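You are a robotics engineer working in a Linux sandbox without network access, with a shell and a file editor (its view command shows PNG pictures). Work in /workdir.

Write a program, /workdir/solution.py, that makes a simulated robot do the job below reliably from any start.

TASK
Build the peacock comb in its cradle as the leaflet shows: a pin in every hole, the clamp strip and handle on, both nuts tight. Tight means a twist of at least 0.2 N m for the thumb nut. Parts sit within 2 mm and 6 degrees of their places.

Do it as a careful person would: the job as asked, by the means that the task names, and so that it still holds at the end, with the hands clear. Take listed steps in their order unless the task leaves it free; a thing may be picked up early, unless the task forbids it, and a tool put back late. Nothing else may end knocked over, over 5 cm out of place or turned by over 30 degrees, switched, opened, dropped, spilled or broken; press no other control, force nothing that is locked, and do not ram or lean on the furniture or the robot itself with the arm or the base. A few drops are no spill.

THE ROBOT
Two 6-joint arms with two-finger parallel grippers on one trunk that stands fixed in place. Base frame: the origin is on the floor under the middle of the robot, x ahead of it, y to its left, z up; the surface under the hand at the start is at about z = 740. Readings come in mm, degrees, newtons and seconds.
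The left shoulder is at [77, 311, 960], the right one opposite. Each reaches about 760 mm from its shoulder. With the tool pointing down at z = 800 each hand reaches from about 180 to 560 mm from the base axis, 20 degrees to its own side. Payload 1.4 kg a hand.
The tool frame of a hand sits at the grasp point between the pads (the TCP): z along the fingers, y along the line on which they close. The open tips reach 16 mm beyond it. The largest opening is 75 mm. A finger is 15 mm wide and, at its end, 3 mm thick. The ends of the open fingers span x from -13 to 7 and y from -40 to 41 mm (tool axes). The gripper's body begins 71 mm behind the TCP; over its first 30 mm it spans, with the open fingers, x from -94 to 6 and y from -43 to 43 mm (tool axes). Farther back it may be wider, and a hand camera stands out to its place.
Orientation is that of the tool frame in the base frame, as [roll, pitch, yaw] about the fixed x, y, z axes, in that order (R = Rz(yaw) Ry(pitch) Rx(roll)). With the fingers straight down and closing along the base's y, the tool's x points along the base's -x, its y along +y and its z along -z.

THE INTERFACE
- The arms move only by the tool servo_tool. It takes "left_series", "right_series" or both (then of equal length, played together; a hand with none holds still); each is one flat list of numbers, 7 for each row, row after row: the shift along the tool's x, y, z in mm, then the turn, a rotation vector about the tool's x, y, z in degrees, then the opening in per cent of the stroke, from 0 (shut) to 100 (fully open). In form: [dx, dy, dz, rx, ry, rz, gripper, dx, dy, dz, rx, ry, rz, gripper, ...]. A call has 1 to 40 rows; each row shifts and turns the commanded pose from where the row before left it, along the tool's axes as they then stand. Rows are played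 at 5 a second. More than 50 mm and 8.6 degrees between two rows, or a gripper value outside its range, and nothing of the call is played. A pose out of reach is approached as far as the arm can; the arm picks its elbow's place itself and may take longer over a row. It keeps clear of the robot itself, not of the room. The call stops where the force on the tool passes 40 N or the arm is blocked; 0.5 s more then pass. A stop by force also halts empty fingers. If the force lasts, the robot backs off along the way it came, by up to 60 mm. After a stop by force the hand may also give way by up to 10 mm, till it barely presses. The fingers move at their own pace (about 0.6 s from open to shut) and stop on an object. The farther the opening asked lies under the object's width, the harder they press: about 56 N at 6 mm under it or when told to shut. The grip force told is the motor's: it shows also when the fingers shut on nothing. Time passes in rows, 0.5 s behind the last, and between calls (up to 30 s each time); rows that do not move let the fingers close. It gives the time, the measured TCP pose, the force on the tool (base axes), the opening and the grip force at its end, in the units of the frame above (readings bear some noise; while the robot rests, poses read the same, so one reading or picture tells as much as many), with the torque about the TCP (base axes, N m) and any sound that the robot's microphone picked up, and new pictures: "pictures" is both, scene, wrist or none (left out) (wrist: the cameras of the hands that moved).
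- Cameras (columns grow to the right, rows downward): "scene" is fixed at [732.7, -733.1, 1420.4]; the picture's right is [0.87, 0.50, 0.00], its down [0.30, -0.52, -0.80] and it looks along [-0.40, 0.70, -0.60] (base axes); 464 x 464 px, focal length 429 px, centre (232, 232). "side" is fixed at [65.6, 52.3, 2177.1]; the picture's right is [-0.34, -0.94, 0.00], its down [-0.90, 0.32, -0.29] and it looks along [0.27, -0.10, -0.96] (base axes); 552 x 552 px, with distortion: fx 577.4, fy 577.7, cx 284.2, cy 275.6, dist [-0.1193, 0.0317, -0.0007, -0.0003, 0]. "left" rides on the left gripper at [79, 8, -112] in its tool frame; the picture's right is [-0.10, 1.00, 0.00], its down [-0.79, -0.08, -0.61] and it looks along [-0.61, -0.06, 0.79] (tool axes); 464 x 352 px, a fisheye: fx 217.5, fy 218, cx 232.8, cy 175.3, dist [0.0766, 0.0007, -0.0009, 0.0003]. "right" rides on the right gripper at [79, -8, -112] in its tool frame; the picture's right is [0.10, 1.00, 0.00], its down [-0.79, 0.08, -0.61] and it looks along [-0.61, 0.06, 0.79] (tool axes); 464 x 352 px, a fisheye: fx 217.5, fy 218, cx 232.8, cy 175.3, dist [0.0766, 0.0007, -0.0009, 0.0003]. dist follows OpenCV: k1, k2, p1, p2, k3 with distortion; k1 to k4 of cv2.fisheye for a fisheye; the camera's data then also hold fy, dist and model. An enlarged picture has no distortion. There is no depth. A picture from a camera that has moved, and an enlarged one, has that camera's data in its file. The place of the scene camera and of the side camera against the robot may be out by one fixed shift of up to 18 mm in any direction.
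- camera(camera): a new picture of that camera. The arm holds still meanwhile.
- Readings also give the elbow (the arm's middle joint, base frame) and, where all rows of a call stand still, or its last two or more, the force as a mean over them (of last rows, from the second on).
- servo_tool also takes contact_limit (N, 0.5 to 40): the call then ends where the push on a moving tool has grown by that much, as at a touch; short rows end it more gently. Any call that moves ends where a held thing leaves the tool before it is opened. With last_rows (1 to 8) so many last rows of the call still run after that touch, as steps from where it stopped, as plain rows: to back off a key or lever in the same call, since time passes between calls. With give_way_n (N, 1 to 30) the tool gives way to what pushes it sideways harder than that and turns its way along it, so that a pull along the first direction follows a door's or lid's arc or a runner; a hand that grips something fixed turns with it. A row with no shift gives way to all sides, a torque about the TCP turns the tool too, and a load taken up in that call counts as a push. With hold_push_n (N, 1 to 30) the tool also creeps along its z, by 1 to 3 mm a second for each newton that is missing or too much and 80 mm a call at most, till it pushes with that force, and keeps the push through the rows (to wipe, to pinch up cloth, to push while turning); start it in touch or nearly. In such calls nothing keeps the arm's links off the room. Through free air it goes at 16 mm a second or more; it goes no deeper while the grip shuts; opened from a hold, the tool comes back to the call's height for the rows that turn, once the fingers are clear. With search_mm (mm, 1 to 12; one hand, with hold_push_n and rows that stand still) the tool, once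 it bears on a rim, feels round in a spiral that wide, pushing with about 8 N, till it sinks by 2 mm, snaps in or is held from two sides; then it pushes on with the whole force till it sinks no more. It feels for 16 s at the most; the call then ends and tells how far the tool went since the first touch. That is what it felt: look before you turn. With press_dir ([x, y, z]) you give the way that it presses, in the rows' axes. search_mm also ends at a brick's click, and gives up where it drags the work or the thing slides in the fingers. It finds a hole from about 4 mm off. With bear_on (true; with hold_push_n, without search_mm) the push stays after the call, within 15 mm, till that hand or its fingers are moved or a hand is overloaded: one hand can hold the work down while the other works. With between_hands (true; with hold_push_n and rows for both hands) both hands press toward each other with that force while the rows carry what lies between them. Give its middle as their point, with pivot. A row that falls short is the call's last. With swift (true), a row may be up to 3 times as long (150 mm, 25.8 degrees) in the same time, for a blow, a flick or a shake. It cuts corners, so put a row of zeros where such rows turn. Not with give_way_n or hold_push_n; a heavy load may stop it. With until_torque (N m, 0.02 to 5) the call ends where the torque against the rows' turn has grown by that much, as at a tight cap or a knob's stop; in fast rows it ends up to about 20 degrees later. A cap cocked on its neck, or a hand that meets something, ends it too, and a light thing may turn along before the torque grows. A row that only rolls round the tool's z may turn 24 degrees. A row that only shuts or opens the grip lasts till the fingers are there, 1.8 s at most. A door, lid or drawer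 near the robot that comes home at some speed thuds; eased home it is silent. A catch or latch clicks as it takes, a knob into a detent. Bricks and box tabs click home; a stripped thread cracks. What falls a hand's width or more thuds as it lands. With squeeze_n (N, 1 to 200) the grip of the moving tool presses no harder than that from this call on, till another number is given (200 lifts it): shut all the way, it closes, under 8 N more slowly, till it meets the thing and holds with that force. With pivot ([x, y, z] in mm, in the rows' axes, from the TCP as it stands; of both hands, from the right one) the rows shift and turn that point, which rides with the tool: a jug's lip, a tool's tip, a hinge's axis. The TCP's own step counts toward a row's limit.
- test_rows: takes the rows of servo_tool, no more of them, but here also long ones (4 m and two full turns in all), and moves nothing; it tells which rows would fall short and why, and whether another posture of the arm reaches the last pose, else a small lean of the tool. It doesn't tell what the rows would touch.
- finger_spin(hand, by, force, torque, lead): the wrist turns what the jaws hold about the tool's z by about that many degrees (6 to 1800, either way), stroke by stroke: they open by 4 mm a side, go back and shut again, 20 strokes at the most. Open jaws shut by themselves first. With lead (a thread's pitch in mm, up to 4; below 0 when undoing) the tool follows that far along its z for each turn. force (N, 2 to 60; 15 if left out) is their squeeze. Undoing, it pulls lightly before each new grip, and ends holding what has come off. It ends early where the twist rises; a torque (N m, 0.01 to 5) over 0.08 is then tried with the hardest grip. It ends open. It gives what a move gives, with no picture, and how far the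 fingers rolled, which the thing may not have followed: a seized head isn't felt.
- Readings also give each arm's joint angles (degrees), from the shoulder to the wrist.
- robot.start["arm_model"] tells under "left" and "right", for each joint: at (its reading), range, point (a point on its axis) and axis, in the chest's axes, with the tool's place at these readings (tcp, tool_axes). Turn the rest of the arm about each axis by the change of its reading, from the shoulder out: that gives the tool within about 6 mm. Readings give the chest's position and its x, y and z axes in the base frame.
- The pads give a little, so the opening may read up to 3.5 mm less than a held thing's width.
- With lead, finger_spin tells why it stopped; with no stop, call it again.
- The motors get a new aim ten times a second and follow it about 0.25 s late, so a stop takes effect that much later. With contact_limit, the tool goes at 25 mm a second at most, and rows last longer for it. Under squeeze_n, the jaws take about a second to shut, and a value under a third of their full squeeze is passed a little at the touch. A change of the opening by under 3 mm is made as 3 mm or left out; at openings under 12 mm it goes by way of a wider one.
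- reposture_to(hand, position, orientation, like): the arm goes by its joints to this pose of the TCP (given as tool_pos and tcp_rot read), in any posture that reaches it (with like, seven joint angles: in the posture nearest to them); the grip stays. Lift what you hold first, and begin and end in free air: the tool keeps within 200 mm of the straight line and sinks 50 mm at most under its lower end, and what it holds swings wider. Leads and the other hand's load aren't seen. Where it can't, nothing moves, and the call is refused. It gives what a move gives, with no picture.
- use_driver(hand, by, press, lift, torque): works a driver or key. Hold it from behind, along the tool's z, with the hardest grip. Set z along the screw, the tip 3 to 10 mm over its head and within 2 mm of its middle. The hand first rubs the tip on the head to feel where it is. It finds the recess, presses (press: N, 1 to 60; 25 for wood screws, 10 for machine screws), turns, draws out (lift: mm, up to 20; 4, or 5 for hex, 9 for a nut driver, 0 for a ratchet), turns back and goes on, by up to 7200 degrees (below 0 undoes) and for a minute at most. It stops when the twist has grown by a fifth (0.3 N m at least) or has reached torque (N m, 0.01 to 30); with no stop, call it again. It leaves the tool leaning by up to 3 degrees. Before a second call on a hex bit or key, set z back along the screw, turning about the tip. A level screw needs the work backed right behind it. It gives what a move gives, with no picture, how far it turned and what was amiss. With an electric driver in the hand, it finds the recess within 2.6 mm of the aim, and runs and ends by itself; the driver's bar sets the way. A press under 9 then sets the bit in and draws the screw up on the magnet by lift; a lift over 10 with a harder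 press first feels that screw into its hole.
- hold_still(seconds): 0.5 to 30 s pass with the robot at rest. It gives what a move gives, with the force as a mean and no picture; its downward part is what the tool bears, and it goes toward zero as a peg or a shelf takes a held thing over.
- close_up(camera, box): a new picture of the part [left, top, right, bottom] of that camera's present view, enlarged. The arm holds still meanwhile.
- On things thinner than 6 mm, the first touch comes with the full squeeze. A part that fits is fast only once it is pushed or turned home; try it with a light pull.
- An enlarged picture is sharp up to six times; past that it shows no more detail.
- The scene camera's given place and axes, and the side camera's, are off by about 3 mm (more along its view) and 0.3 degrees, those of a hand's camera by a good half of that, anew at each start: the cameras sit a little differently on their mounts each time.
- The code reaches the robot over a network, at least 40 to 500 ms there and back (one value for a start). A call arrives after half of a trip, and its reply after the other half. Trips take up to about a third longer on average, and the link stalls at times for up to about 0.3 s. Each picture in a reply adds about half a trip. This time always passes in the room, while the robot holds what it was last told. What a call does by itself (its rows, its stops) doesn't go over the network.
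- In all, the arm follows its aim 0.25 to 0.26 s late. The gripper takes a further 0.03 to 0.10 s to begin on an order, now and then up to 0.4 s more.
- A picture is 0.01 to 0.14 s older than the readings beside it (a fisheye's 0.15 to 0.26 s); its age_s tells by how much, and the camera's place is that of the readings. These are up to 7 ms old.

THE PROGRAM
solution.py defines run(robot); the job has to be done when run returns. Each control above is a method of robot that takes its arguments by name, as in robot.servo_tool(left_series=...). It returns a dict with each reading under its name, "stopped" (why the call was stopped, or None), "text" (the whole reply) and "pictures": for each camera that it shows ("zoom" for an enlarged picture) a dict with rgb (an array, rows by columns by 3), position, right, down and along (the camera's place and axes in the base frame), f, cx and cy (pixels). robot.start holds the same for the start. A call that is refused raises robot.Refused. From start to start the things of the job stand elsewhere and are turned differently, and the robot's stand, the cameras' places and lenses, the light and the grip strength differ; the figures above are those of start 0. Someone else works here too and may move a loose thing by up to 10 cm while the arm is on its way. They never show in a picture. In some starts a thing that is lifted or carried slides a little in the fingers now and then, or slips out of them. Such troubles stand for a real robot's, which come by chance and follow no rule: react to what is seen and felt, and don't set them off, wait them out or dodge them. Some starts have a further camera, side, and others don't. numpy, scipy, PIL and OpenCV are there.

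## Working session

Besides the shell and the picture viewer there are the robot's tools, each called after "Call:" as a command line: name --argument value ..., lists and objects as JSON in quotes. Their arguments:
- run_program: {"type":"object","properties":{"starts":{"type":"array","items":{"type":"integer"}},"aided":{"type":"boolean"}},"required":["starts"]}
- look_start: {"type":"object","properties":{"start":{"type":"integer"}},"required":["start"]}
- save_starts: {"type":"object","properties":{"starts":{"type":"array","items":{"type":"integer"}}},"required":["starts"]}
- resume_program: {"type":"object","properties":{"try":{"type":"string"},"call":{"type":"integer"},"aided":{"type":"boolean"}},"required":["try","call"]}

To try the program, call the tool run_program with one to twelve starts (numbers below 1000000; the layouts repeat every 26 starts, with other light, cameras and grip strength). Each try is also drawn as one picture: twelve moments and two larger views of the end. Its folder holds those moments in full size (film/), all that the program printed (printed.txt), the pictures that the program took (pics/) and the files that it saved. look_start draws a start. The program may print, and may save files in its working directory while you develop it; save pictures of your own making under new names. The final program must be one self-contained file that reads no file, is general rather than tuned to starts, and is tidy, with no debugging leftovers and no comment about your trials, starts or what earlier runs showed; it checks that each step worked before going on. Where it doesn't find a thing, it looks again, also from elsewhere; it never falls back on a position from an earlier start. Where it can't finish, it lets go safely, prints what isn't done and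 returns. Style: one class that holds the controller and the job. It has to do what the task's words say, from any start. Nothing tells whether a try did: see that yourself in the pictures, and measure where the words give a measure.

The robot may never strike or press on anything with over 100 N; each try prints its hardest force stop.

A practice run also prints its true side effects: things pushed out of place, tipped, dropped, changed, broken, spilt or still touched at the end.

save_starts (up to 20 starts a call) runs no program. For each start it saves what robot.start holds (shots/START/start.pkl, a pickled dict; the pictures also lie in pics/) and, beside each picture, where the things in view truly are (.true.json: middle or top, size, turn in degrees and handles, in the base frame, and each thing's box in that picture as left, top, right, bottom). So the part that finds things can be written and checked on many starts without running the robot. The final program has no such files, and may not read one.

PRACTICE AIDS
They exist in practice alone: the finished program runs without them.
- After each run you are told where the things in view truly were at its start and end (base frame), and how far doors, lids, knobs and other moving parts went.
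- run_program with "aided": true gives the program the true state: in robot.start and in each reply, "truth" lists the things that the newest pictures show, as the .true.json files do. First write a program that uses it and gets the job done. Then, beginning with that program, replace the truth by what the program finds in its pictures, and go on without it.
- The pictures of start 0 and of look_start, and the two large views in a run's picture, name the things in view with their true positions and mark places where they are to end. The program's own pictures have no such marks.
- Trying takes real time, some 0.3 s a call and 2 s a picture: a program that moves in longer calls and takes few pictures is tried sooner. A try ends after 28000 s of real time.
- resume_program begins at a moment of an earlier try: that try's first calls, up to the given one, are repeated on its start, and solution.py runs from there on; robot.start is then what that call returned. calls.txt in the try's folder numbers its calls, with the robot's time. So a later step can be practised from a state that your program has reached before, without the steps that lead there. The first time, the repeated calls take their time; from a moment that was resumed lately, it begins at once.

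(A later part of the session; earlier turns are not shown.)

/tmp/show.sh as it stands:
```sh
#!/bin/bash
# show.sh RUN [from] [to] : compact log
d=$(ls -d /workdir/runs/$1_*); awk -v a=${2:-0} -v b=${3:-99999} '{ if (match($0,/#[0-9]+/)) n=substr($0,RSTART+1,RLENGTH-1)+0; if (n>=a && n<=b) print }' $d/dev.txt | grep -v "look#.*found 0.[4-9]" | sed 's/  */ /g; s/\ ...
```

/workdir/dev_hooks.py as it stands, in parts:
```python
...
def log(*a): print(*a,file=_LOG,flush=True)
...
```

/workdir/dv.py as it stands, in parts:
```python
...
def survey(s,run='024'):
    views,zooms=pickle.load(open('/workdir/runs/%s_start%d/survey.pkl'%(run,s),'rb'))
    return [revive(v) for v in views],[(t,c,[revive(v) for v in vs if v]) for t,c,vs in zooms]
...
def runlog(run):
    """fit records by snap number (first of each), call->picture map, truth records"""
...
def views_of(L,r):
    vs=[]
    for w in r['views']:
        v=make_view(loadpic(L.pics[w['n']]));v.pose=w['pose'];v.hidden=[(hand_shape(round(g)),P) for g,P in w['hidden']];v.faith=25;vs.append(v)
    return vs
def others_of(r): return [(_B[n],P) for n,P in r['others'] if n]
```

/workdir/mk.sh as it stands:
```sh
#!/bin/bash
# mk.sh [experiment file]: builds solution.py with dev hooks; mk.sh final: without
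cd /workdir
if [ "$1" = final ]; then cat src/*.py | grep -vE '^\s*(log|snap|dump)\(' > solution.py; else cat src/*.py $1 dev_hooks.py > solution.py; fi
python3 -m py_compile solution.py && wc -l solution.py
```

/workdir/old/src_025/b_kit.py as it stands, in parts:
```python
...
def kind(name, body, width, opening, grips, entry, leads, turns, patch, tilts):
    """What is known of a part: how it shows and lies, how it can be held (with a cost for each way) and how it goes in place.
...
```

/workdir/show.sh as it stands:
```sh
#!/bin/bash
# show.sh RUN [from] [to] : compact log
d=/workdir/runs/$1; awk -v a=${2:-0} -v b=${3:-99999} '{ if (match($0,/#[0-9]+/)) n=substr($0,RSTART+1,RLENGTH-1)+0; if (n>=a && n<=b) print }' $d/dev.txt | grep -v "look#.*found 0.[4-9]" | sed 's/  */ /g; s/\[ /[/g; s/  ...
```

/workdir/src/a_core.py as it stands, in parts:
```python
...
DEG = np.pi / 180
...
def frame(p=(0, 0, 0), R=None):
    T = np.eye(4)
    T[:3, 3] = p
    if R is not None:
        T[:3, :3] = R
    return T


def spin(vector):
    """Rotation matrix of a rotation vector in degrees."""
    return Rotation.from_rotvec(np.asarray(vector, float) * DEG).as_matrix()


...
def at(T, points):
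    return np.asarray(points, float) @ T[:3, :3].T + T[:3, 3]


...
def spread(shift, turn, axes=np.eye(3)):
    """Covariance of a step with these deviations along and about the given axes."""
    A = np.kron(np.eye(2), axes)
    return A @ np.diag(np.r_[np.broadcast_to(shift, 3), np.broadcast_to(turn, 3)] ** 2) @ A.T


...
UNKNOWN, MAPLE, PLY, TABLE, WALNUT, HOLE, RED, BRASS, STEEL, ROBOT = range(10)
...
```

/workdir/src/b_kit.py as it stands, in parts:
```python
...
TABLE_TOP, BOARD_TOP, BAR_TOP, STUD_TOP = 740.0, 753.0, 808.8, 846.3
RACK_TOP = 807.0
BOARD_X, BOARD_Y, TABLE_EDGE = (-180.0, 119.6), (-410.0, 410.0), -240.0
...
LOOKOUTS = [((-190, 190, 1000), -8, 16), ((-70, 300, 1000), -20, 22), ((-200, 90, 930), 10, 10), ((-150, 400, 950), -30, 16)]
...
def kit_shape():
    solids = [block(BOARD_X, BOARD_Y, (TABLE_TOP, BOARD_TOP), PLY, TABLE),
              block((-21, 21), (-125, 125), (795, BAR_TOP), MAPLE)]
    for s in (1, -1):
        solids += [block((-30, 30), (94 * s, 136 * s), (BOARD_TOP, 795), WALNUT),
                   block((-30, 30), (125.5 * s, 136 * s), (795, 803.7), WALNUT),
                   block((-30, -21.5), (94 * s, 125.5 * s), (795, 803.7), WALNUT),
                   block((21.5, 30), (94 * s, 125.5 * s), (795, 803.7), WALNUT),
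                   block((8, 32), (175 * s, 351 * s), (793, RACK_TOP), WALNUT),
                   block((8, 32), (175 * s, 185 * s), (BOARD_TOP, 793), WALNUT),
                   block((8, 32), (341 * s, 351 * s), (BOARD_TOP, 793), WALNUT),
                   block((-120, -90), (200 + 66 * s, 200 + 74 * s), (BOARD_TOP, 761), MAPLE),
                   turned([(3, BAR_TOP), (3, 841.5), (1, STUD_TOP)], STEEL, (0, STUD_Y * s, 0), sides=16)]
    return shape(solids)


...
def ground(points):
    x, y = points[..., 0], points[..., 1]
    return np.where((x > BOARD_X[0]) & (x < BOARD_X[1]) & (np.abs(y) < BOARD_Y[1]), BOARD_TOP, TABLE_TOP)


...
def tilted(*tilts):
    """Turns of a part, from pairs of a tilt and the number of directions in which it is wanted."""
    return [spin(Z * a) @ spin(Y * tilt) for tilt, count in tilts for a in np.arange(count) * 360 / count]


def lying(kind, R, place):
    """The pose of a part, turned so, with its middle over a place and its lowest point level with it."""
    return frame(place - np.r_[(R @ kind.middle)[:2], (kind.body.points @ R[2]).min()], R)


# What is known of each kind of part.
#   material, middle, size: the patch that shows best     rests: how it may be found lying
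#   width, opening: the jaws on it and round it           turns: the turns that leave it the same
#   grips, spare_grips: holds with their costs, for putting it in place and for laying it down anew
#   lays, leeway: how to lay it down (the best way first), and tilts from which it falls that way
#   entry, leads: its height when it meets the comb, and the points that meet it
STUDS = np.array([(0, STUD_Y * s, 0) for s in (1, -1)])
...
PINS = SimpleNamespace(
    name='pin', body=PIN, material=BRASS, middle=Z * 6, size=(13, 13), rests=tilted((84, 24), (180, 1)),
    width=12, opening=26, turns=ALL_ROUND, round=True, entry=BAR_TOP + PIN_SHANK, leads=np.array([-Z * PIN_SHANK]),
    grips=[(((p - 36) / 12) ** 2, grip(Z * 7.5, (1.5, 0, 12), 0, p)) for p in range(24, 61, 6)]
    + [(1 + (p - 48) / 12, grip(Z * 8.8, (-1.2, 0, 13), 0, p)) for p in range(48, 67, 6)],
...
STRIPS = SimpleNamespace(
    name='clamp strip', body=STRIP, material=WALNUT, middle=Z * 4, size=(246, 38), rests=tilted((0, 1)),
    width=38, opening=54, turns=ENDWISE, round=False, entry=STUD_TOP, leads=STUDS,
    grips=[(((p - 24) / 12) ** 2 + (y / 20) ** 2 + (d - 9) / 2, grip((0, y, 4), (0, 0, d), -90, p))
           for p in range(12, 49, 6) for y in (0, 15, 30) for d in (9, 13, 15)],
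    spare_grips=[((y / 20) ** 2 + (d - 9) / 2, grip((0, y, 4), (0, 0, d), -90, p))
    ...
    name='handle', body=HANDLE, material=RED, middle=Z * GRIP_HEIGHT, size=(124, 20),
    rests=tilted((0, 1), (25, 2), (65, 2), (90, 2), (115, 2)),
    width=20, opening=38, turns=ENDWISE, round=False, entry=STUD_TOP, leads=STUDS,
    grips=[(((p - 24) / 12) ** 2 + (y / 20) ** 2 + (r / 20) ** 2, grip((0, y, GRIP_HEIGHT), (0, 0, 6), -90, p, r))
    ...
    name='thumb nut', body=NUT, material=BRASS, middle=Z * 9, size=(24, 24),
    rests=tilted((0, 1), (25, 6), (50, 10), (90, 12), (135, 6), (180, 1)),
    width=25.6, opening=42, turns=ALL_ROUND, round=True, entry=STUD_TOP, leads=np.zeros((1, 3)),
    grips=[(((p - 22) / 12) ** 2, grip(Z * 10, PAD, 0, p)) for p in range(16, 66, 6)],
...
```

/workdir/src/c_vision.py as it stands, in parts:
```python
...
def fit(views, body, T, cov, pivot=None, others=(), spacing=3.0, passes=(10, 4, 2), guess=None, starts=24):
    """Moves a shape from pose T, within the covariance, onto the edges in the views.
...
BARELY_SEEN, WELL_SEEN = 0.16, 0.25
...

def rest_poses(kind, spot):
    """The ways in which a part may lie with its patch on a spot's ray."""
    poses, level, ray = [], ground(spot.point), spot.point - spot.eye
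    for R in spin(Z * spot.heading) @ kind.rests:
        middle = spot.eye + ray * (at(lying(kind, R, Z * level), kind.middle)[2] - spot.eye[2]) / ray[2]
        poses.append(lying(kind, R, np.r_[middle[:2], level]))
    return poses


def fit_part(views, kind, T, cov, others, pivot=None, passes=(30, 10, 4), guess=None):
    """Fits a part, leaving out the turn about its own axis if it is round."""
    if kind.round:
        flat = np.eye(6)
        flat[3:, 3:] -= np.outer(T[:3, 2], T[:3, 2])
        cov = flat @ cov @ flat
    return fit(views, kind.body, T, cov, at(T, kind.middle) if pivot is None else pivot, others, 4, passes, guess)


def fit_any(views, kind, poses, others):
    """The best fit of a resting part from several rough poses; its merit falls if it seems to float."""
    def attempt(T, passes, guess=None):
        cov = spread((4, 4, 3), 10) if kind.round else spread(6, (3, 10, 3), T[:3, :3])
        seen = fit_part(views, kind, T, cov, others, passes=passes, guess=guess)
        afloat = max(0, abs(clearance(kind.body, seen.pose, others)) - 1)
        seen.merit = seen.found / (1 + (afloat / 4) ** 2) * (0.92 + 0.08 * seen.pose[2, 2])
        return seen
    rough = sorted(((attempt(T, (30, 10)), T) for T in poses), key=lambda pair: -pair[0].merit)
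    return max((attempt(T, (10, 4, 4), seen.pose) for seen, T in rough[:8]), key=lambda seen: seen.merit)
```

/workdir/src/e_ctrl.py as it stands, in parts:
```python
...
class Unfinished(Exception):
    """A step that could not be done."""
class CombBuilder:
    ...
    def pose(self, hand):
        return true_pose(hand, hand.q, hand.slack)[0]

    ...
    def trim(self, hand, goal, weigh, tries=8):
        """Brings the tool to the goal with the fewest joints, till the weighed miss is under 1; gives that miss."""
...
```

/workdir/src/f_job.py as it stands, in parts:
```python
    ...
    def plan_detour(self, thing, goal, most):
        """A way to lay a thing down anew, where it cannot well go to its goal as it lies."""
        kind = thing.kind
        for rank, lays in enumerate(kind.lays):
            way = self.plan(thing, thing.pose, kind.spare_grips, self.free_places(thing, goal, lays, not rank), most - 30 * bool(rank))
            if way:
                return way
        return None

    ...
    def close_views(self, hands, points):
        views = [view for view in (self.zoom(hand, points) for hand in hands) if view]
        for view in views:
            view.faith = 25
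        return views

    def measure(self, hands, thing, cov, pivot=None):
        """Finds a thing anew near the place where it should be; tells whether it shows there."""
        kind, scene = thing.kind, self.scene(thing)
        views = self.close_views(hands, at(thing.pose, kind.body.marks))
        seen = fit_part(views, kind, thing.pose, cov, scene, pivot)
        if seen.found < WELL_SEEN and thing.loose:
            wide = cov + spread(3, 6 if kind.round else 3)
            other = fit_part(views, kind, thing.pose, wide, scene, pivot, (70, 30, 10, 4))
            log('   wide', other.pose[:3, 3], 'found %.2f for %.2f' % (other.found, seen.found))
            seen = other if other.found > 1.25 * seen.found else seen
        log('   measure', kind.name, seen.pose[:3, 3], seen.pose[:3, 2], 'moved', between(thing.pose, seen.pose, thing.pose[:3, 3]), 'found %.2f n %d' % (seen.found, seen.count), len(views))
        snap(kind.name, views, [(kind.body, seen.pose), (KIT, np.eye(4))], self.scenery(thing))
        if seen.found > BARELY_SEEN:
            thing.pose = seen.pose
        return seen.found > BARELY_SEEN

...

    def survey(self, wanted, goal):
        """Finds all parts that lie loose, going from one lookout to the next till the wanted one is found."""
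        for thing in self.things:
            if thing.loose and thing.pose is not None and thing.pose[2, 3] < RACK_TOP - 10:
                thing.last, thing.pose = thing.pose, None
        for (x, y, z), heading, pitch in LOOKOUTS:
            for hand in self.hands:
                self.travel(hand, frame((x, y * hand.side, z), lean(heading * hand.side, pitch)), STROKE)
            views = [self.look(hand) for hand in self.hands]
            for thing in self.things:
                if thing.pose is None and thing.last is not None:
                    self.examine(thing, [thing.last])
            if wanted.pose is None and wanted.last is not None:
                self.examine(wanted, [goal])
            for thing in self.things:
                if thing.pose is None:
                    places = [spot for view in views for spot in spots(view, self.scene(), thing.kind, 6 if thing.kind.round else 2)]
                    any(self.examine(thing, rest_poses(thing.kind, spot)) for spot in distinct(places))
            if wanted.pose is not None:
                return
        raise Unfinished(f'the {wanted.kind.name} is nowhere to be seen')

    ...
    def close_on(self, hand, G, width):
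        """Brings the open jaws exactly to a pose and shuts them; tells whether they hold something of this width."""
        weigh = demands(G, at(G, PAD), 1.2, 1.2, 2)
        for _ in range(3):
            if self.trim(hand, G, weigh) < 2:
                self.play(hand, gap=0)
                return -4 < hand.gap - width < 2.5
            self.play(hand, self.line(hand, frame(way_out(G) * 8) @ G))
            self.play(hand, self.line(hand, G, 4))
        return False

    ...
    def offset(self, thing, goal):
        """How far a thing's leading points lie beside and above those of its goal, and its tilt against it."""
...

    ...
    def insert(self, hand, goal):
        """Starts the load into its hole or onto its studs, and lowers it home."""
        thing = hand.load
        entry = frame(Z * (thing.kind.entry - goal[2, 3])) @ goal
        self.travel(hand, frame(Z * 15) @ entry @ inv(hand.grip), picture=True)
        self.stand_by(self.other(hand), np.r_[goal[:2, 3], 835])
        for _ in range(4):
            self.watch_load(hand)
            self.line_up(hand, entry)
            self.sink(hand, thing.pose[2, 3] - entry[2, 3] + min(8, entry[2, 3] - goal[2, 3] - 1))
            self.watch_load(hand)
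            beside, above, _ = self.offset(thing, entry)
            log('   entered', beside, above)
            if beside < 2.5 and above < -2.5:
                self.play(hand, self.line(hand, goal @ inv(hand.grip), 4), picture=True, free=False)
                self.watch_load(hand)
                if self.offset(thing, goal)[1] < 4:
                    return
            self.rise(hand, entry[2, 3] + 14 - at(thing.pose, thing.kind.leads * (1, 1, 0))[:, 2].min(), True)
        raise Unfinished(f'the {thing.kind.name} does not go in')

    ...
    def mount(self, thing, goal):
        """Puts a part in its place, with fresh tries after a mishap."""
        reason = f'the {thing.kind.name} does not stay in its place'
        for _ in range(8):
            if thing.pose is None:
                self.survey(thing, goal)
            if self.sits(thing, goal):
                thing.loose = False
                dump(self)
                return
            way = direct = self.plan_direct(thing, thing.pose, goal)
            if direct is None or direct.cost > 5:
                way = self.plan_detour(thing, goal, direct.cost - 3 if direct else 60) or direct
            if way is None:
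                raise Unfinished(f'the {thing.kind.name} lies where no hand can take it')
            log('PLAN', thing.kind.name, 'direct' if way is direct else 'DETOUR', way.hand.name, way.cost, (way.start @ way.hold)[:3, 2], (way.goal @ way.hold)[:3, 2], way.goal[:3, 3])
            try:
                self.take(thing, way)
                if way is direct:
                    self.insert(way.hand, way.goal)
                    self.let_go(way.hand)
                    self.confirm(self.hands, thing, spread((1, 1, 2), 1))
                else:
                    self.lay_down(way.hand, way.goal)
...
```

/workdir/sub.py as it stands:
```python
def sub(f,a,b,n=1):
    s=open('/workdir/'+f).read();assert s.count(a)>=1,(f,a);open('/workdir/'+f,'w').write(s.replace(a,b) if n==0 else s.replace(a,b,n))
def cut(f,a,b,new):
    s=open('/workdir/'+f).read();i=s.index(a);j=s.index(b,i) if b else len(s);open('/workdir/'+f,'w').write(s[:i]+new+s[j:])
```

```bash
cd /workdir; cat > /tmp/ed.py <<'EOF'
exec(open('sub.py').read())
cut('src/c_vision.py','def rest_poses(kind, spot):','def fit_part(','''def rest_poses(kind, spot):
    """The ways in which a part may lie with its patch on a spot's ray."""
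    poses, ray = [], spot.point - spot.eye
    for R, lift in product(spin(Z * spot.heading) @ kind.rests, kind.lifts):
        level = ground(spot.point) + lift
        middle = spot.eye + ray * (at(lying(kind, R, Z * level), kind.middle)[2] - spot.eye[2]) / ray[2]
        poses.append(lying(kind, R, np.r_[middle[:2], level]))
    return poses


''')
cut('src/c_vision.py','def fit_part(','def fit_any(','''def fit_part(views, kind, T, cov, others, pivot=None, passes=(30, 10, 4), guess=None):
    """Fits a part. A round one has no turn about its axis; a long one is judged by its ends where two views allow."""
    if kind.round:
        flat = np.eye(6)
        flat[3:, 3:] -= np.outer(T[:3, 2], T[:3, 2])
        cov = flat @ cov @ flat
    seen = fit(views, kind.body, T, cov, at(T, kind.middle) if pivot is None else pivot, others, 4, passes, guess)
    seen.merit = seen.found if kind.round or len(views) < 2 else seen.weakest
    return seen


''')
sub('src/c_vision.py','''        cov = spread((4, 4, 3), 10) if kind.round else spread(6, (3, 10, 3), T[:3, :3])
        seen = fit_part(views, kind, T, cov, others, passes=passes, guess=guess)
''','''        seen = fit_part(views, kind, T, spread(*kind.stray, T[:3, :3]), others, passes=passes, guess=guess)
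''')
sub('src/c_vision.py','''        seen.merit = seen.found / (1 + (afloat / 4) ** 2) * (0.92 + 0.08 * seen.pose[2, 2])
''','''        seen.merit *= (0.92 + 0.08 * seen.pose[2, 2]) / (1 + (afloat / 4) ** 2)
''')
sub('src/b_kit.py','''#   material, middle, size: the patch that shows best     rests: how it may be found lying
#   width, opening: the jaws on it and round it           turns: the turns that leave it the same
''','''#   material, middle, size: the patch that shows best
#   rests, lifts: how it may be found lying, and how high over the ground
#   shifts, stray: places along its length to be tried, and how far a guess may be out in place and turn
#   width, opening, turns: the jaws on it and round it, and the turns that leave it the same
''')
sub('src/b_kit.py','''size=(13, 13), rests=tilted((84, 24), (180, 1)),
''','''size=(13, 13),
    rests=tilted((84, 24), (180, 1)), lifts=(0,), shifts=(0,), stray=(3.7, 10),
''')
sub('src/b_kit.py','''size=(246, 38), rests=tilted((0, 1)),
''','''size=(246, 38),
    rests=tilted((0, 1), (15, 2)), lifts=(0, SKID_TOP - BOARD_TOP), shifts=range(-72, 73, 18), stray=((6, 6, 1.5), (1.5, 1.5, 3)),
''')
sub('src/b_kit.py','''    rests=tilted((0, 1), (25, 2), (65, 2), (90, 2), (115, 2)),
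''','''    rests=tilted((0, 1), (25, 2), (65, 2), (90, 2), (115, 2)), lifts=(0,), shifts=range(-36, 37, 18), stray=(6, (3, 10, 3)),
''')
sub('src/b_kit.py','''(135, 6), (180, 1)),
''','''(135, 6), (180, 1)), lifts=(0,), shifts=(0,), stray=(3.7, 10),
''')
sub('src/b_kit.py','RACK_TOP = 807.0','SKID_TOP, RACK_TOP = 761.0, 807.0')
sub('src/b_kit.py','(BOARD_TOP, 761), MAPLE','(BOARD_TOP, SKID_TOP), MAPLE')
EOF
python3 /tmp/ed.py; cat > tmp/ex5.py <<'EOF'
exec(open('/workdir/dv.py').read())
NM={'STRIP':'clamp strip','HANDLE':'comb handle','NUT':'thumb nut','PIN':'comb pin'}
for run in sys.argv[1:]:
    L=runlog(run);y0=[t for t in L.truth[0]['things'] if t['name']=='comb pin'][0]['centre'][1]-200
    for m in re.finditer(r'   examine ([a-z ]+) \[.*merit ([\d.]+).*\n\s*snap (\d+)',L.txt):
        sn=int(m.group(3));rs=L.fits[sn];r=rs[0];kind=_K[r['body']];vs=views_of(L,r);O=others_of(r)
        poses=[x['T'] for x in rs[:len(rs)-min(8,len(rs)//2)]]
        if kind is STRIPS and len(poses)==1: 
            T=poses[0];poses=[lying(kind,T[:3,:3]@R,T[:3,3]+Z*l) for R in kind.rests for l in kind.lifts]
        poses=[T@frame(Y*s) for T in poses for s in kind.shifts]
        t0=time.time();a=fit_any(vs,kind,poses,O);dt=time.time()-t0
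        tr=[t for q in L.truth if q['n']<=r['views'][0]['n'] for t in q['things'] if t['name']==NM[r['body']]][-4:]
        c=at(a.pose,(kind.body.low+kind.body.high)/2)+(511,y0,0);t=min(tr,key=lambda t:np.linalg.norm(t['centre']-c))
        print(run[4:],sn,kind.name[:6],len(poses),'%.1fs'%dt,'off',(c-t['centre']).round(1),'tilt %.0f/%s'%(np.arccos(min(1,a.pose[2,2]))/DEG,t['tilt']),'merit %.2f was %s'%(a.merit,m.group(2)))
EOF
(python3 tmp/ex5.py 028_start3 028_start26 028_start30 028_start13 028_start1 > tmp/o1.txt &  python3 tmp/ex5.py 027_start5 027_start4 027_start9 028_start15 027_start8 > tmp/o2.txt; wait); cat tmp/o1.txt tmp/o2.txt | sed 's/  */ /g'
```

```text
start3 58 clamp 54 2.6s off [ 0.1 0.4 -0.4] tilt 1/0 merit 0.46 was 0.32
start3 59 handle 45 2.1s off [-0.1 -0.7 0.7] tilt 4/4 merit 0.42 was 0.48
start3 60 thumb 36 0.8s off [-0.4 0.2 0.6] tilt 2/0 merit 0.40 was 0.40
start3 61 thumb 36 0.8s off [-0.2 -0.5 0.4] tilt 3/0 merit 0.44 was 0.44
start3 87 clamp 54 2.6s off [-28. 222.6 9. ] tilt 27/2 merit 0.05 was 0.06
start3 88 handle 5 0.5s off [-0.3 0. 0.8] tilt 4/4 merit 0.41 was 0.46
start3 89 thumb 1 0.0s off [-0.7 -0.5 1.3] tilt 2/0 merit 0.40 was 0.40
start3 90 thumb 1 0.0s off [-0.4 -0.3 0.8] tilt 3/0 merit 0.42 was 0.42
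start3 91 clamp 54 2.7s off [79.3 7.8 71.2] tilt 1/2 merit 0.09 was 0.23
start3 92 clamp 54 2.8s off [ 2.2 -0.7 -2.9] tilt 1/2 merit 0.28 was 0.54
start3 110 clamp 54 2.7s off [-80.3 -45.6 -66. ] tilt 15/0 merit 0.00 was 0.01
start3 111 handle 5 0.5s off [-0.2 -0. 0.8] tilt 4/4 merit 0.40 was 0.45
start3 112 thumb 1 0.0s off [-0.7 -0.6 1.5] tilt 2/0 merit 0.39 was 0.39
start3 113 thumb 1 0.0s off [-0.5 0.1 1.1] tilt 2/0 merit 0.33 was 0.33
start3 114 clamp 54 2.5s off [-0.3 -0.1 0.2] tilt 0/0 merit 0.28 was 0.23
start3 115 clamp 54 2.5s off [-81.2 -26.1 -69.7] tilt 2/0 merit 0.00 was 0.01
start3 116 clamp 54 2.7s off [-0.5 -0.1 0.3] tilt 1/0 merit 0.34 was 0.34
start3 142 clamp 54 2.2s off [81.3 72.3 90.7] tilt 27/178 merit 0.11 was 0.23
start3 143 handle 5 0.4s off [-0.3 -0.3 0.9] tilt 4/4 merit 0.40 was 0.45
start3 144 thumb 1 0.0s off [-0.7 -0.4 1.3] tilt 2/0 merit 0.40 was 0.40
start3 145 thumb 1 0.0s off [-0.5 -0. 1. ] tilt 3/0 merit 0.44 was 0.44
start3 146 clamp 54 2.3s off [62.4 69.9 63.6] tilt 3/178 merit 0.11 was 0.24
start3 147 clamp 54 2.4s off [ 2.1 -0.2 -3.3] tilt 0/178 merit 0.28 was 0.55
start3 163 clamp 54 2.5s off [-5.8 4.2 7.3] tilt 2/0 merit 0.06 was 0.63
start3 164 handle 5 0.5s off [-0.2 -0.5 0.8] tilt 4/4 merit 0.41 was 0.46
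start3 165 thumb 1 0.0s off [-0.3 0.6 0.5] tilt 2/0 merit 0.40 was 0.40
start3 166 thumb 1 0.0s off [-0.3 -0.2 0.6] tilt 3/0 merit 0.44 was 0.44
start26 57 clamp 54 2.2s off [ 0.1 0.7 -0.3] tilt 1/0 merit 0.47 was 0.24
start26 58 clamp 54 2.4s off [-0. 0.5 -0. ] tilt 1/0 merit 0.49 was 0.29
start26 59 handle 45 2.3s off [-0.2 -0.1 0.1] tilt 0/0 merit 0.55 was 0.59
start26 60 thumb 36 0.8s off [ 0. -0.4 0.9] tilt 5/0 merit 0.48 was 0.48
start26 61 thumb 36 0.9s off [-0.2 -0. 0.8] tilt 2/0 merit 0.53 was 0.52
start30 60 clamp 54 2.6s off [-0. 0.3 -0.1] tilt 1/0 merit 0.45 was 0.27
start30 61 handle 45 2.5s off [-0.2 -0.1 0.1] tilt 0/0 merit 0.48 was 0.57
start30 62 thumb 36 0.8s off [-0. 0.3 0.8] tilt 4/0 merit 0.38 was 0.38
start30 63 thumb 36 0.8s off [-0.6 0.1 0.6] tilt 53/48 merit 0.47 was 0.47
start30 85 thumb 1 0.0s off [-0.3 0. 1.1] tilt 4/0 merit 0.35 was 0.35
start30 86 thumb 1 0.0s off [-0.7 0.1 1.1] tilt 46/44 merit 0.38 was 0.39
start30 90 thumb 1 0.0s off [-0.2 -0. 0.9] tilt 4/0 merit 0.33 was 0.33
start30 91 thumb 36 0.8s off [-0.2 0.6 0.9] tilt 2/0 merit 0.43 was 0.43
start30 120 thumb 1 0.0s off [-0.4 -0.3 0.4] tilt 4/0 merit 0.35 was 0.35
start13 57 clamp 54 2.5s off [-0. 0.5 -0.2] tilt 1/0 merit 0.43 was 0.24
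start13 58 clamp 54 2.7s off [-0.1 0.5 -0.1] tilt 1/0 merit 0.44 was 0.38
start13 59 handle 45 2.7s off [-0.4 0.2 0.3] tilt 0/0 merit 0.36 was 0.49
start13 60 thumb 36 1.0s off [-0.5 0.1 1.4] tilt 4/0 merit 0.34 was 0.34
start13 61 thumb 36 1.0s off [-0.3 0.1 0.8] tilt 3/0 merit 0.44 was 0.44
start13 71 handle 5 0.6s off [-0.3 0.5 0.4] tilt 0/0 merit 0.45 was 0.50
start13 72 thumb 1 0.0s off [-0.3 0.4 0.9] tilt 0/0 merit 0.32 was 0.32
start13 73 thumb 1 0.0s off [-0.3 0.1 0.7] tilt 3/0 merit 0.45 was 0.44
start13 85 thumb 1 0.0s off [-0.2 0. 0.8] tilt 4/0 merit 0.45 was 0.45
start13 86 thumb 36 0.9s off [-0.6 0.3 0.8] tilt 4/0 merit 0.41 was 0.41
start1 59 clamp 54 3.0s off [ 0.1 0.4 -0.2] tilt 1/0 merit 0.46 was 0.31
start1 60 handle 45 2.2s off [-0.6 -0.3 0.2] tilt 118/117 merit 0.40 was 0.45
start1 61 thumb 36 0.8s off [-0. -0.1 0.7] tilt 3/0 merit 0.40 was 0.40
start1 62 thumb 36 1.0s off [-0.4 0.2 0.7] tilt 2/0 merit 0.37 was 0.37
start1 74 thumb 1 0.0s off [-0.2 -0.1 0.7] tilt 3/0 merit 0.39 was 0.39
start1 75 thumb 1 0.0s off [-0.4 0.7 0.5] tilt 2/0 merit 0.38 was 0.37
start1 76 handle 45 2.9s off [-0.2 0.2 -0. ] tilt 90/90 merit 0.45 was 0.46
start5 61 clamp 54 2.6s off [ 0. 0.3 -0.1] tilt 1/0 merit 0.44 was 0.21
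start5 62 clamp 54 2.6s off [-0.1 0.2 0. ] tilt 1/0 merit 0.44 was 0.33
start5 63 handle 45 2.7s off [-0.8 -0.3 0.7] tilt 4/4 merit 0.35 was 0.41
start5 64 thumb 36 0.8s off [-0.3 -0. 0.9] tilt 4/0 merit 0.43 was 0.43
start5 65 thumb 36 0.8s off [-0.6 0.4 0.1] tilt 91/90 merit 0.41 was 0.40
start5 94 thumb 1 0.0s off [-0.4 -0.1 1.1] tilt 3/0 merit 0.41 was 0.41
start5 95 thumb 36 0.8s off [-1. -0.4 1.4] tilt 6/0 merit 0.39 was 0.39
start4 60 clamp 54 2.7s off [-0. 0.5 -0.2] tilt 1/0 merit 0.43 was 0.30
start4 61 handle 45 2.5s off [-0.1 -0. -0.1] tilt 0/0 merit 0.45 was 0.54
start4 62 thumb 36 0.8s off [-0.6 0.1 0.3] tilt 53/49 merit 0.47 was 0.46
start4 63 thumb 36 0.8s off [-0.1 0.1 0.9] tilt 5/0 merit 0.32 was 0.32
start4 92 thumb 1 0.0s off [-0.1 -0.1 0.6] tilt 4/0 merit 0.33 was 0.33
start4 93 thumb 36 0.8s off [-0.6 -0.1 0.7] tilt 3/0 merit 0.41 was 0.41
start4 121 thumb 1 0.0s off [ 28. -72.4 -2.4] tilt 10/0 merit 0.03 was 0.04
start4 122 thumb 1 0.0s off [ 71.7 -77.4 78.3] tilt 10/0 merit 0.06 was 0.06
start4 123 thumb 36 0.8s off [ 0.1 -0.1 0.7] tilt 4/0 merit 0.44 was 0.44
start9 59 clamp 54 2.4s off [-0.1 0.2 -0. ] tilt 1/0 merit 0.44 was 0.31
start9 60 handle 45 2.3s off [-0.2 -0.2 0.1] tilt 1/0 merit 0.41 was 0.51
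start9 61 thumb 36 0.8s off [-0.2 0.1 1. ] tilt 2/0 merit 0.38 was 0.38
start9 62 thumb 36 0.7s off [-0.6 0.2 0.9] tilt 3/0 merit 0.42 was 0.41
start15 57 clamp 54 2.3s off [-0.1 0.1 -0. ] tilt 1/0 merit 0.48 was 0.37
start15 58 handle 45 2.3s off [-0.2 -0.3 -0.2] tilt 0/0 merit 0.47 was 0.55
start15 59 thumb 36 0.7s off [-0.3 -0. 0.9] tilt 4/0 merit 0.46 was 0.46
start15 60 thumb 36 0.7s off [-0. -0.3 -0.3] tilt 91/90 merit 0.52 was 0.52
start15 80 thumb 1 0.0s off [-0.2 0.1 0.8] tilt 4/0 merit 0.46 was 0.46
start15 81 thumb 36 0.7s off [0. 0. 0.8] tilt 2/0 merit 0.47 was 0.48
start8 57 clamp 54 2.3s off [ 0. 0.4 -0.2] tilt 1/0 merit 0.46 was 0.34
start8 58 handle 45 2.6s off [-0.1 -0.5 -0.2] tilt 0/0 merit 0.46 was 0.50
start8 59 thumb 36 0.8s off [ 0.2 0. -0.2] tilt 45/45 merit 0.49 was 0.49
start8 60 thumb 36 0.8s off [-0.4 0.3 1.5] tilt 4/0 merit 0.40 was 0.40
start8 84 thumb 1 0.0s off [-0.3 -0. 1.2] tilt 4/0 merit 0.41 was 0.41
start8 85 thumb 36 0.8s off [0.1 0.9 0.7] tilt 3/0 merit 0.41 was 0.41
```

```bash
cd /workdir; cat > tmp/ex6.py <<'EOF'
import re,glob,sys,numpy as np
for d in sorted(glob.glob('/workdir/runs/%s_*'%sys.argv[1])):
    out=[];n=0;loaded=False
    ls=open(d+'/dev.txt').read().split('\n')
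    for i,l in enumerate(ls):
        m=re.match(r'#(\d+)',l)
        if m: n=int(m.group(1))
        m=re.match(r'   measure ([a-z ]+) \[.*moved \[(.*)\] found ([\d.]+) n \d+ (\d)',l)
        if m and any(x.startswith('   grip') for x in ls[i+1:i+3]):
            v=np.array(m.group(2).split(),float)
            if np.linalg.norm(v[:3])>3 or np.linalg.norm(v[3:])>5: out.append('%d:%s %.1fmm %.0f°'%(n,m.group(1)[-5:],np.linalg.norm(v[:3]),np.linalg.norm(v[3:])))
    print(d[14:],'; '.join(out[:9]),len(out))
EOF
python3 tmp/ex6.py '02[78]'; ./show.sh 028_start13 288 300 | cut -c1-170 | head -24
```

```text
027_start1 276:strip 1.0mm 7°; 397:andle 4.2mm 4° 2
027_start12 276:strip 1.0mm 6° 1
027_start4 269:strip 0.9mm 7° 1
027_start5  0
027_start8  0
027_start9 497:b nut 6.0mm 2° 1
028_start1 583:b nut 3.5mm 2° 1
028_start10 279:strip 3.4mm 0° 1
028_start11  0
028_start13  0
028_start14  0
028_start15 372:b nut 6.9mm 2°; 550:b nut 3.9mm 1° 2
028_start2  0
028_start26  0
028_start3 283:strip 1.2mm 6°; 559:strip 1.1mm 6° 2
028_start30  0
028_start6  0
028_start7  0
 measure handle [-130.45 -250.19 752.06] [-0. -0.01 1.] moved [-0.2 0.05 -0.2 0.1 0.05 -0.07] found 0.35 n 408 1
 snap 70 handle
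#289 r t487 r4 at [-132. -252.8 792.6] err [0.1 0.7 0.5 -0.2 -0.1 0.2] dq [0.2 3.6 -0.2 -3.6 -0.4 0.] F [-2.3, -0.6, 1.1] [-0.04, 0.0, -0.05] gap 38.0 0.1
#290 r t488 r1 at [-132. -253. 791.8] err [0.1 0.5 0.5 0.1 -0.2 0.2] dq [0. 0.2 0. 0. 0.2 -0.5] F [-1.5, 0.5, 0.7] [0.02, 0.05, 0.01] gap 38.0 0.1
#291 r t490 r0 at [-131.3 -253.3 791.6] err [0.7 -0.2 -0.1 -0.1 -0.3 -0.] dq F [0.6, -0.8, 2.0] [0.05, 0.03, -0.02] gap 19.8 57.8
 grip [16.96 10.08 34.59] [-0.47 -0.27 -0.84]
#293 r t492 r4 at [-133.4 -252.8 816.] err [-2.3 -0.1 -0.8 -0. 0.6 0.] dq [-0. -4.5 -1.8 6.4 -0. -0.] F [0.0, -0.5, -2.4] [-0.02, -0.04, 0.0] gap 19.8 58.0
 travel room 13.8
 travel room 20.0
#294 l t499 r19 at [-218.4 415.7 1001.1] err [-0.5 -1.3 1.1 0.1 -0.2 -0.2] dq [-56.9 -47.1 35.3 19.6 24.4 39.3] F [1.9, 0.5, 1.3] [0.02, -0.04, 0.03] gap 54.3 0.2
 !! call 295 servo_tool stopped in row 6 (right hand): the held thing left the tool; the commanded pose is now the measured one ['stopped in row 6 (right hand): the held 
MISHAP the handle slipped out of the fingers
#296 r t503 r0 at [-131. -251.4 855.5] err [-0.3 -0. -0. -0. -0. 0.1] dq F [-0.4, 0.5, -0.7] [0.01, -0.04, 0.03] gap 26.0 0.1
#298 r t506 r3 at [-141.1 -250.2 896.5] err [0. 1.7 2.4 0.1 -0.4 0.4] dq [0.1 -6.3 -2.9 9.3 0. 0.1] F [0.1, -1.4, -2.0] [0.05, -0.05, 0.0] gap 26.0 0.0
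 travel room 20.0
#299 l t511 r16 at [-188.1 188.8 998.6] err [1.9 -1.2 -1.4 -0.1 -0.6 -0.6] dq [48.1 -1. 1.2 -1.7 7.5 29.5] F [0.6, 0.2, 0.2] [-0.03, 0.04, -0.03] gap 75.0 0.0
 travel room 20.0
#300 r t518 r32 at [-189.1 -190.7 996.4] err [0.9 -0.7 -3.5 -0.3 0.5 -0.1] dq [19.8 1. -27.6 28.6 33.6 104.4] F [-3.3, -1.7, -2.0] [0.02, -0.01, 0.04] gap 74.6 0.0
```

```bash
cd /workdir; cat > /tmp/ed.py <<'EOF'
exec(open('sub.py').read())
f='src/f_job.py'
sub('src/b_kit.py','lifts=(0, SKID_TOP - BOARD_TOP)','lifts=(0, 4, 8)')
cut(f,"        if seen.found < WELL_SEEN and thing.loose:","        log('   measure'","""        if seen.merit < WELL_SEEN and thing.loose:
            wide = cov + spread((3, 3, 3 if len(views) > 1 else 0.3), 3) + spread(0, 5 if kind.round else (0, 7, 0), thing.pose[:3, :3])
            other = fit_part(views, kind, thing.pose, wide, scene, pivot, (70, 30, 10, 4))
            log('   wide', other.pose[:3, 3], 'merit %.2f for %.2f' % (other.merit, seen.merit))
            seen = other if other.merit > 1.25 * seen.merit else seen
""")
sub(f,"'found %.2f n %d' % (seen.found, seen.count), len(views))","'found %.2f n %d' % (seen.found, seen.count), len(views), 'merit %.2f' % seen.merit)")
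sub(f,"""        kind = thing.kind
        views = self.close_views(self.hands, np.concatenate(""","""        kind = thing.kind
        poses = [T @ frame(Y * shift) for T in poses for shift in kind.shifts]
        views = self.close_views(self.hands, np.concatenate(""")
sub(f,"""        for _ in range(3):
            if self.trim(hand, G, weigh) < 2:""","""        for allowed in (2, 3, 4):
            if self.trim(hand, G, weigh) < allowed:""")
sub(f,"""                if self.offset(thing, goal)[1] < 4:
""","""                if self.offset(thing, goal)[1] < max(4, 0.4 * (entry[2, 3] - goal[2, 3])):
""")
sub(f,'''    def survey(self, wanted, goal):
        """Finds all parts that lie loose, going from one lookout to the next till the wanted one is found."""''','''    def survey(self, wanted, goal, first):
        """Finds all parts that lie loose, going from one lookout to the next till the wanted one is found."""''')
sub(f,"in LOOKOUTS:","in LOOKOUTS[first:] + LOOKOUTS[:first]:")
sub(f,"""        reason = f'the {thing.kind.name} does not stay in its place'
""","""        reason, lookout = f'the {thing.kind.name} does not stay in its place', 0
""")
sub(f,"self.survey(thing, goal)","self.survey(thing, goal, lookout)")
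sub(f,"""                raise Unfinished(f'the {thing.kind.name} lies where no hand can take it')
""","""                reason, lookout = f'the {thing.kind.name} lies where no hand can take it', (lookout + 1) % len(LOOKOUTS)
                thing.last, thing.pose = None, None
                continue
""")
EOF
python3 /tmp/ed.py; cat > tmp/ex7.py <<'EOF'
exec(open('/workdir/dv.py').read())
def go(run,sns):
  L=runlog(run)
  for sn in sns:
    r=L.fits[sn][0];vs=views_of(L,r);kind=_K[r['body']];O=others_of(r);T=r['T']
    a=fit_part(vs,kind,T,r['cov'],O,r['pivot'])
    wide=r['cov']+spread((3,3,3 if len(vs)>1 else .3),3)+spread(0,5 if kind.round else (0,7,0),T[:3,:3])
    b=fit_part(vs,kind,T,wide,O,r['pivot'],(70,30,10,4))
    print(run,sn,kind.name,len(vs),a.pose[:3,3].round(1),a.pose[:3,2].round(2),'%.2f %.2f'%(a.found,a.merit),'| wide',b.pose[:3,3].round(1),b.pose[:3,2].round(2),'%.2f %.2f'%(b.found,b.merit))
go('028_start3',range(62,72));go('028_start30',(83,84,87,88));go('028_start15',(84,));go('027_start9',(105,));go('028_start13',(64,65));go('028_start1',(64,65))
EOF
python3 tmp/ex7.py | sed 's/  */ /g'
```

```text
028_start3 62 clamp strip 1 [-104.6 199.7 760.4] [-0.21 0. 0.98] 0.49 0.49 | wide [-105.5 198.3 760.6] [-0.01 -0. 1. ] 0.57 0.57
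028_start3 63 clamp strip 1 [-104.9 199.6 760.4] [-0.21 -0. 0.98] 0.65 0.65 | wide [-104.9 198.6 760.3] [-0.2 0.02 0.98] 0.55 0.55
028_start3 64 clamp strip 2 [ 2.4 2.7 859.6] [-0.03 -0. 1. ] 0.44 0.10 | wide [ 1.8 2.4 859.5] [ 0.2 -0.01 0.98] 0.62 0.55
028_start3 65 clamp strip 2 [ 2.7 -1. 852.7] [0.02 0.02 1. ] 0.29 0.19 | wide [ 1.4 -1. 851.3] [0.23 0. 0.97] 0.63 0.52
028_start3 66 clamp strip 2 [ 1.6 -0.2 851.3] [0.04 0.02 1. ] 0.30 0.14 | wide [ 0.4 -0.3 850.2] [ 0.23 -0. 0.97] 0.62 0.49
028_start3 67 clamp strip 2 [ 1. 0.3 842.3] [0.07 0.01 1. ] 0.31 0.15 | wide [ -0.1 0.2 841.3] [ 0.24 -0.01 0.97] 0.55 0.45
028_start3 68 clamp strip 2 [ -0.7 -0.5 825.4] [ 0.09 -0.01 1. ] 0.41 0.31 | wide [ -1.1 -0.1 825.2] [ 0.17 -0.02 0.99] 0.53 0.49
028_start3 69 clamp strip 2 [ -1.5 -0. 856.4] [ 0.18 -0.02 0.98] 0.61 0.50 | wide [ -1.5 -0. 856.4] [ 0.18 -0.02 0.98] 0.63 0.50
028_start3 70 clamp strip 2 [ 1.2 -0.4 853.7] [0.13 0.01 0.99] 0.64 0.45 | wide [ 1.2 -0.4 853.7] [0.13 0.01 0.99] 0.64 0.45
028_start3 71 clamp strip 2 [ -1.5 1. 840.5] [ 0.15 -0.01 0.99] 0.53 0.27 | wide [ -1.5 1. 840.5] [ 0.14 -0.01 0.99] 0.53 0.24
028_start30 83 thumb nut 1 [-184.1 -101.2 747. ] [-0.77 0.08 0.63] 0.27 0.27 | wide [-184.2 -101.1 746.6] [-0.75 0.08 0.65] 0.30 0.30
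028_start30 84 thumb nut 1 [-184.1 -101.4 747. ] [-0.77 0.08 0.63] 0.24 0.24 | wide [-186. -101.3 746.2] [-0.68 0.08 0.73] 0.24 0.24
028_start30 87 thumb nut 1 [-184.7 -101.6 745.8] [-0.7 0.06 0.71] 0.27 0.27 | wide [-184.6 -101.7 745.4] [-0.7 0.07 0.71] 0.29 0.29
028_start30 88 thumb nut 1 [-184.4 -101.3 745.7] [-0.7 0.05 0.71] 0.27 0.27 | wide [-184.2 -101.5 745.7] [-0.71 0.06 0.7 ] 0.27 0.27
028_start15 84 thumb nut 2 [ -3.4 108.1 857.8] [ 0.08 -0.03 1. ] 0.07 0.07 | wide [ -2.9 107.7 851.8] [-0.01 0.02 1. ] 0.50 0.50
027_start9 105 thumb nut 2 [ -2.7 -107.3 859.9] [ 0.07 -0.04 1. ] 0.08 0.08 | wide [ -2.1 -107.8 853.9] [-0.01 0.02 1. ] 0.30 0.30
028_start13 64 clamp strip 2 [ -1.4 -1.7 858.9] [0.03 0.01 1. ] 0.35 0.15 | wide [ -1.2 -0.2 857.9] [ 0.21 -0.01 0.98] 0.69 0.46
028_start13 65 clamp strip 2 [ 0.8 -0.2 852. ] [ 0.06 -0. 1. ] 0.31 0.15 | wide [ 1. 1. 850.7] [ 0.22 -0.03 0.98] 0.67 0.34
028_start1 64 clamp strip 1 [-105.1 199.3 761.3] [-0.2 0.03 0.98] 0.52 0.52 | wide [-105.7 202. 761.6] [-0.05 0.01 1. ] 0.61 0.61
028_start1 65 clamp strip 2 [ -0.9 0.1 857.2] [ 0.02 -0.03 1. ] 0.44 0.07 | wide [ -1.3 0.9 856.9] [ 0.21 -0.02 0.98] 0.71 0.44
```

```bash
cd /workdir; ./mk.sh
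```

```text
1572 solution.py
```

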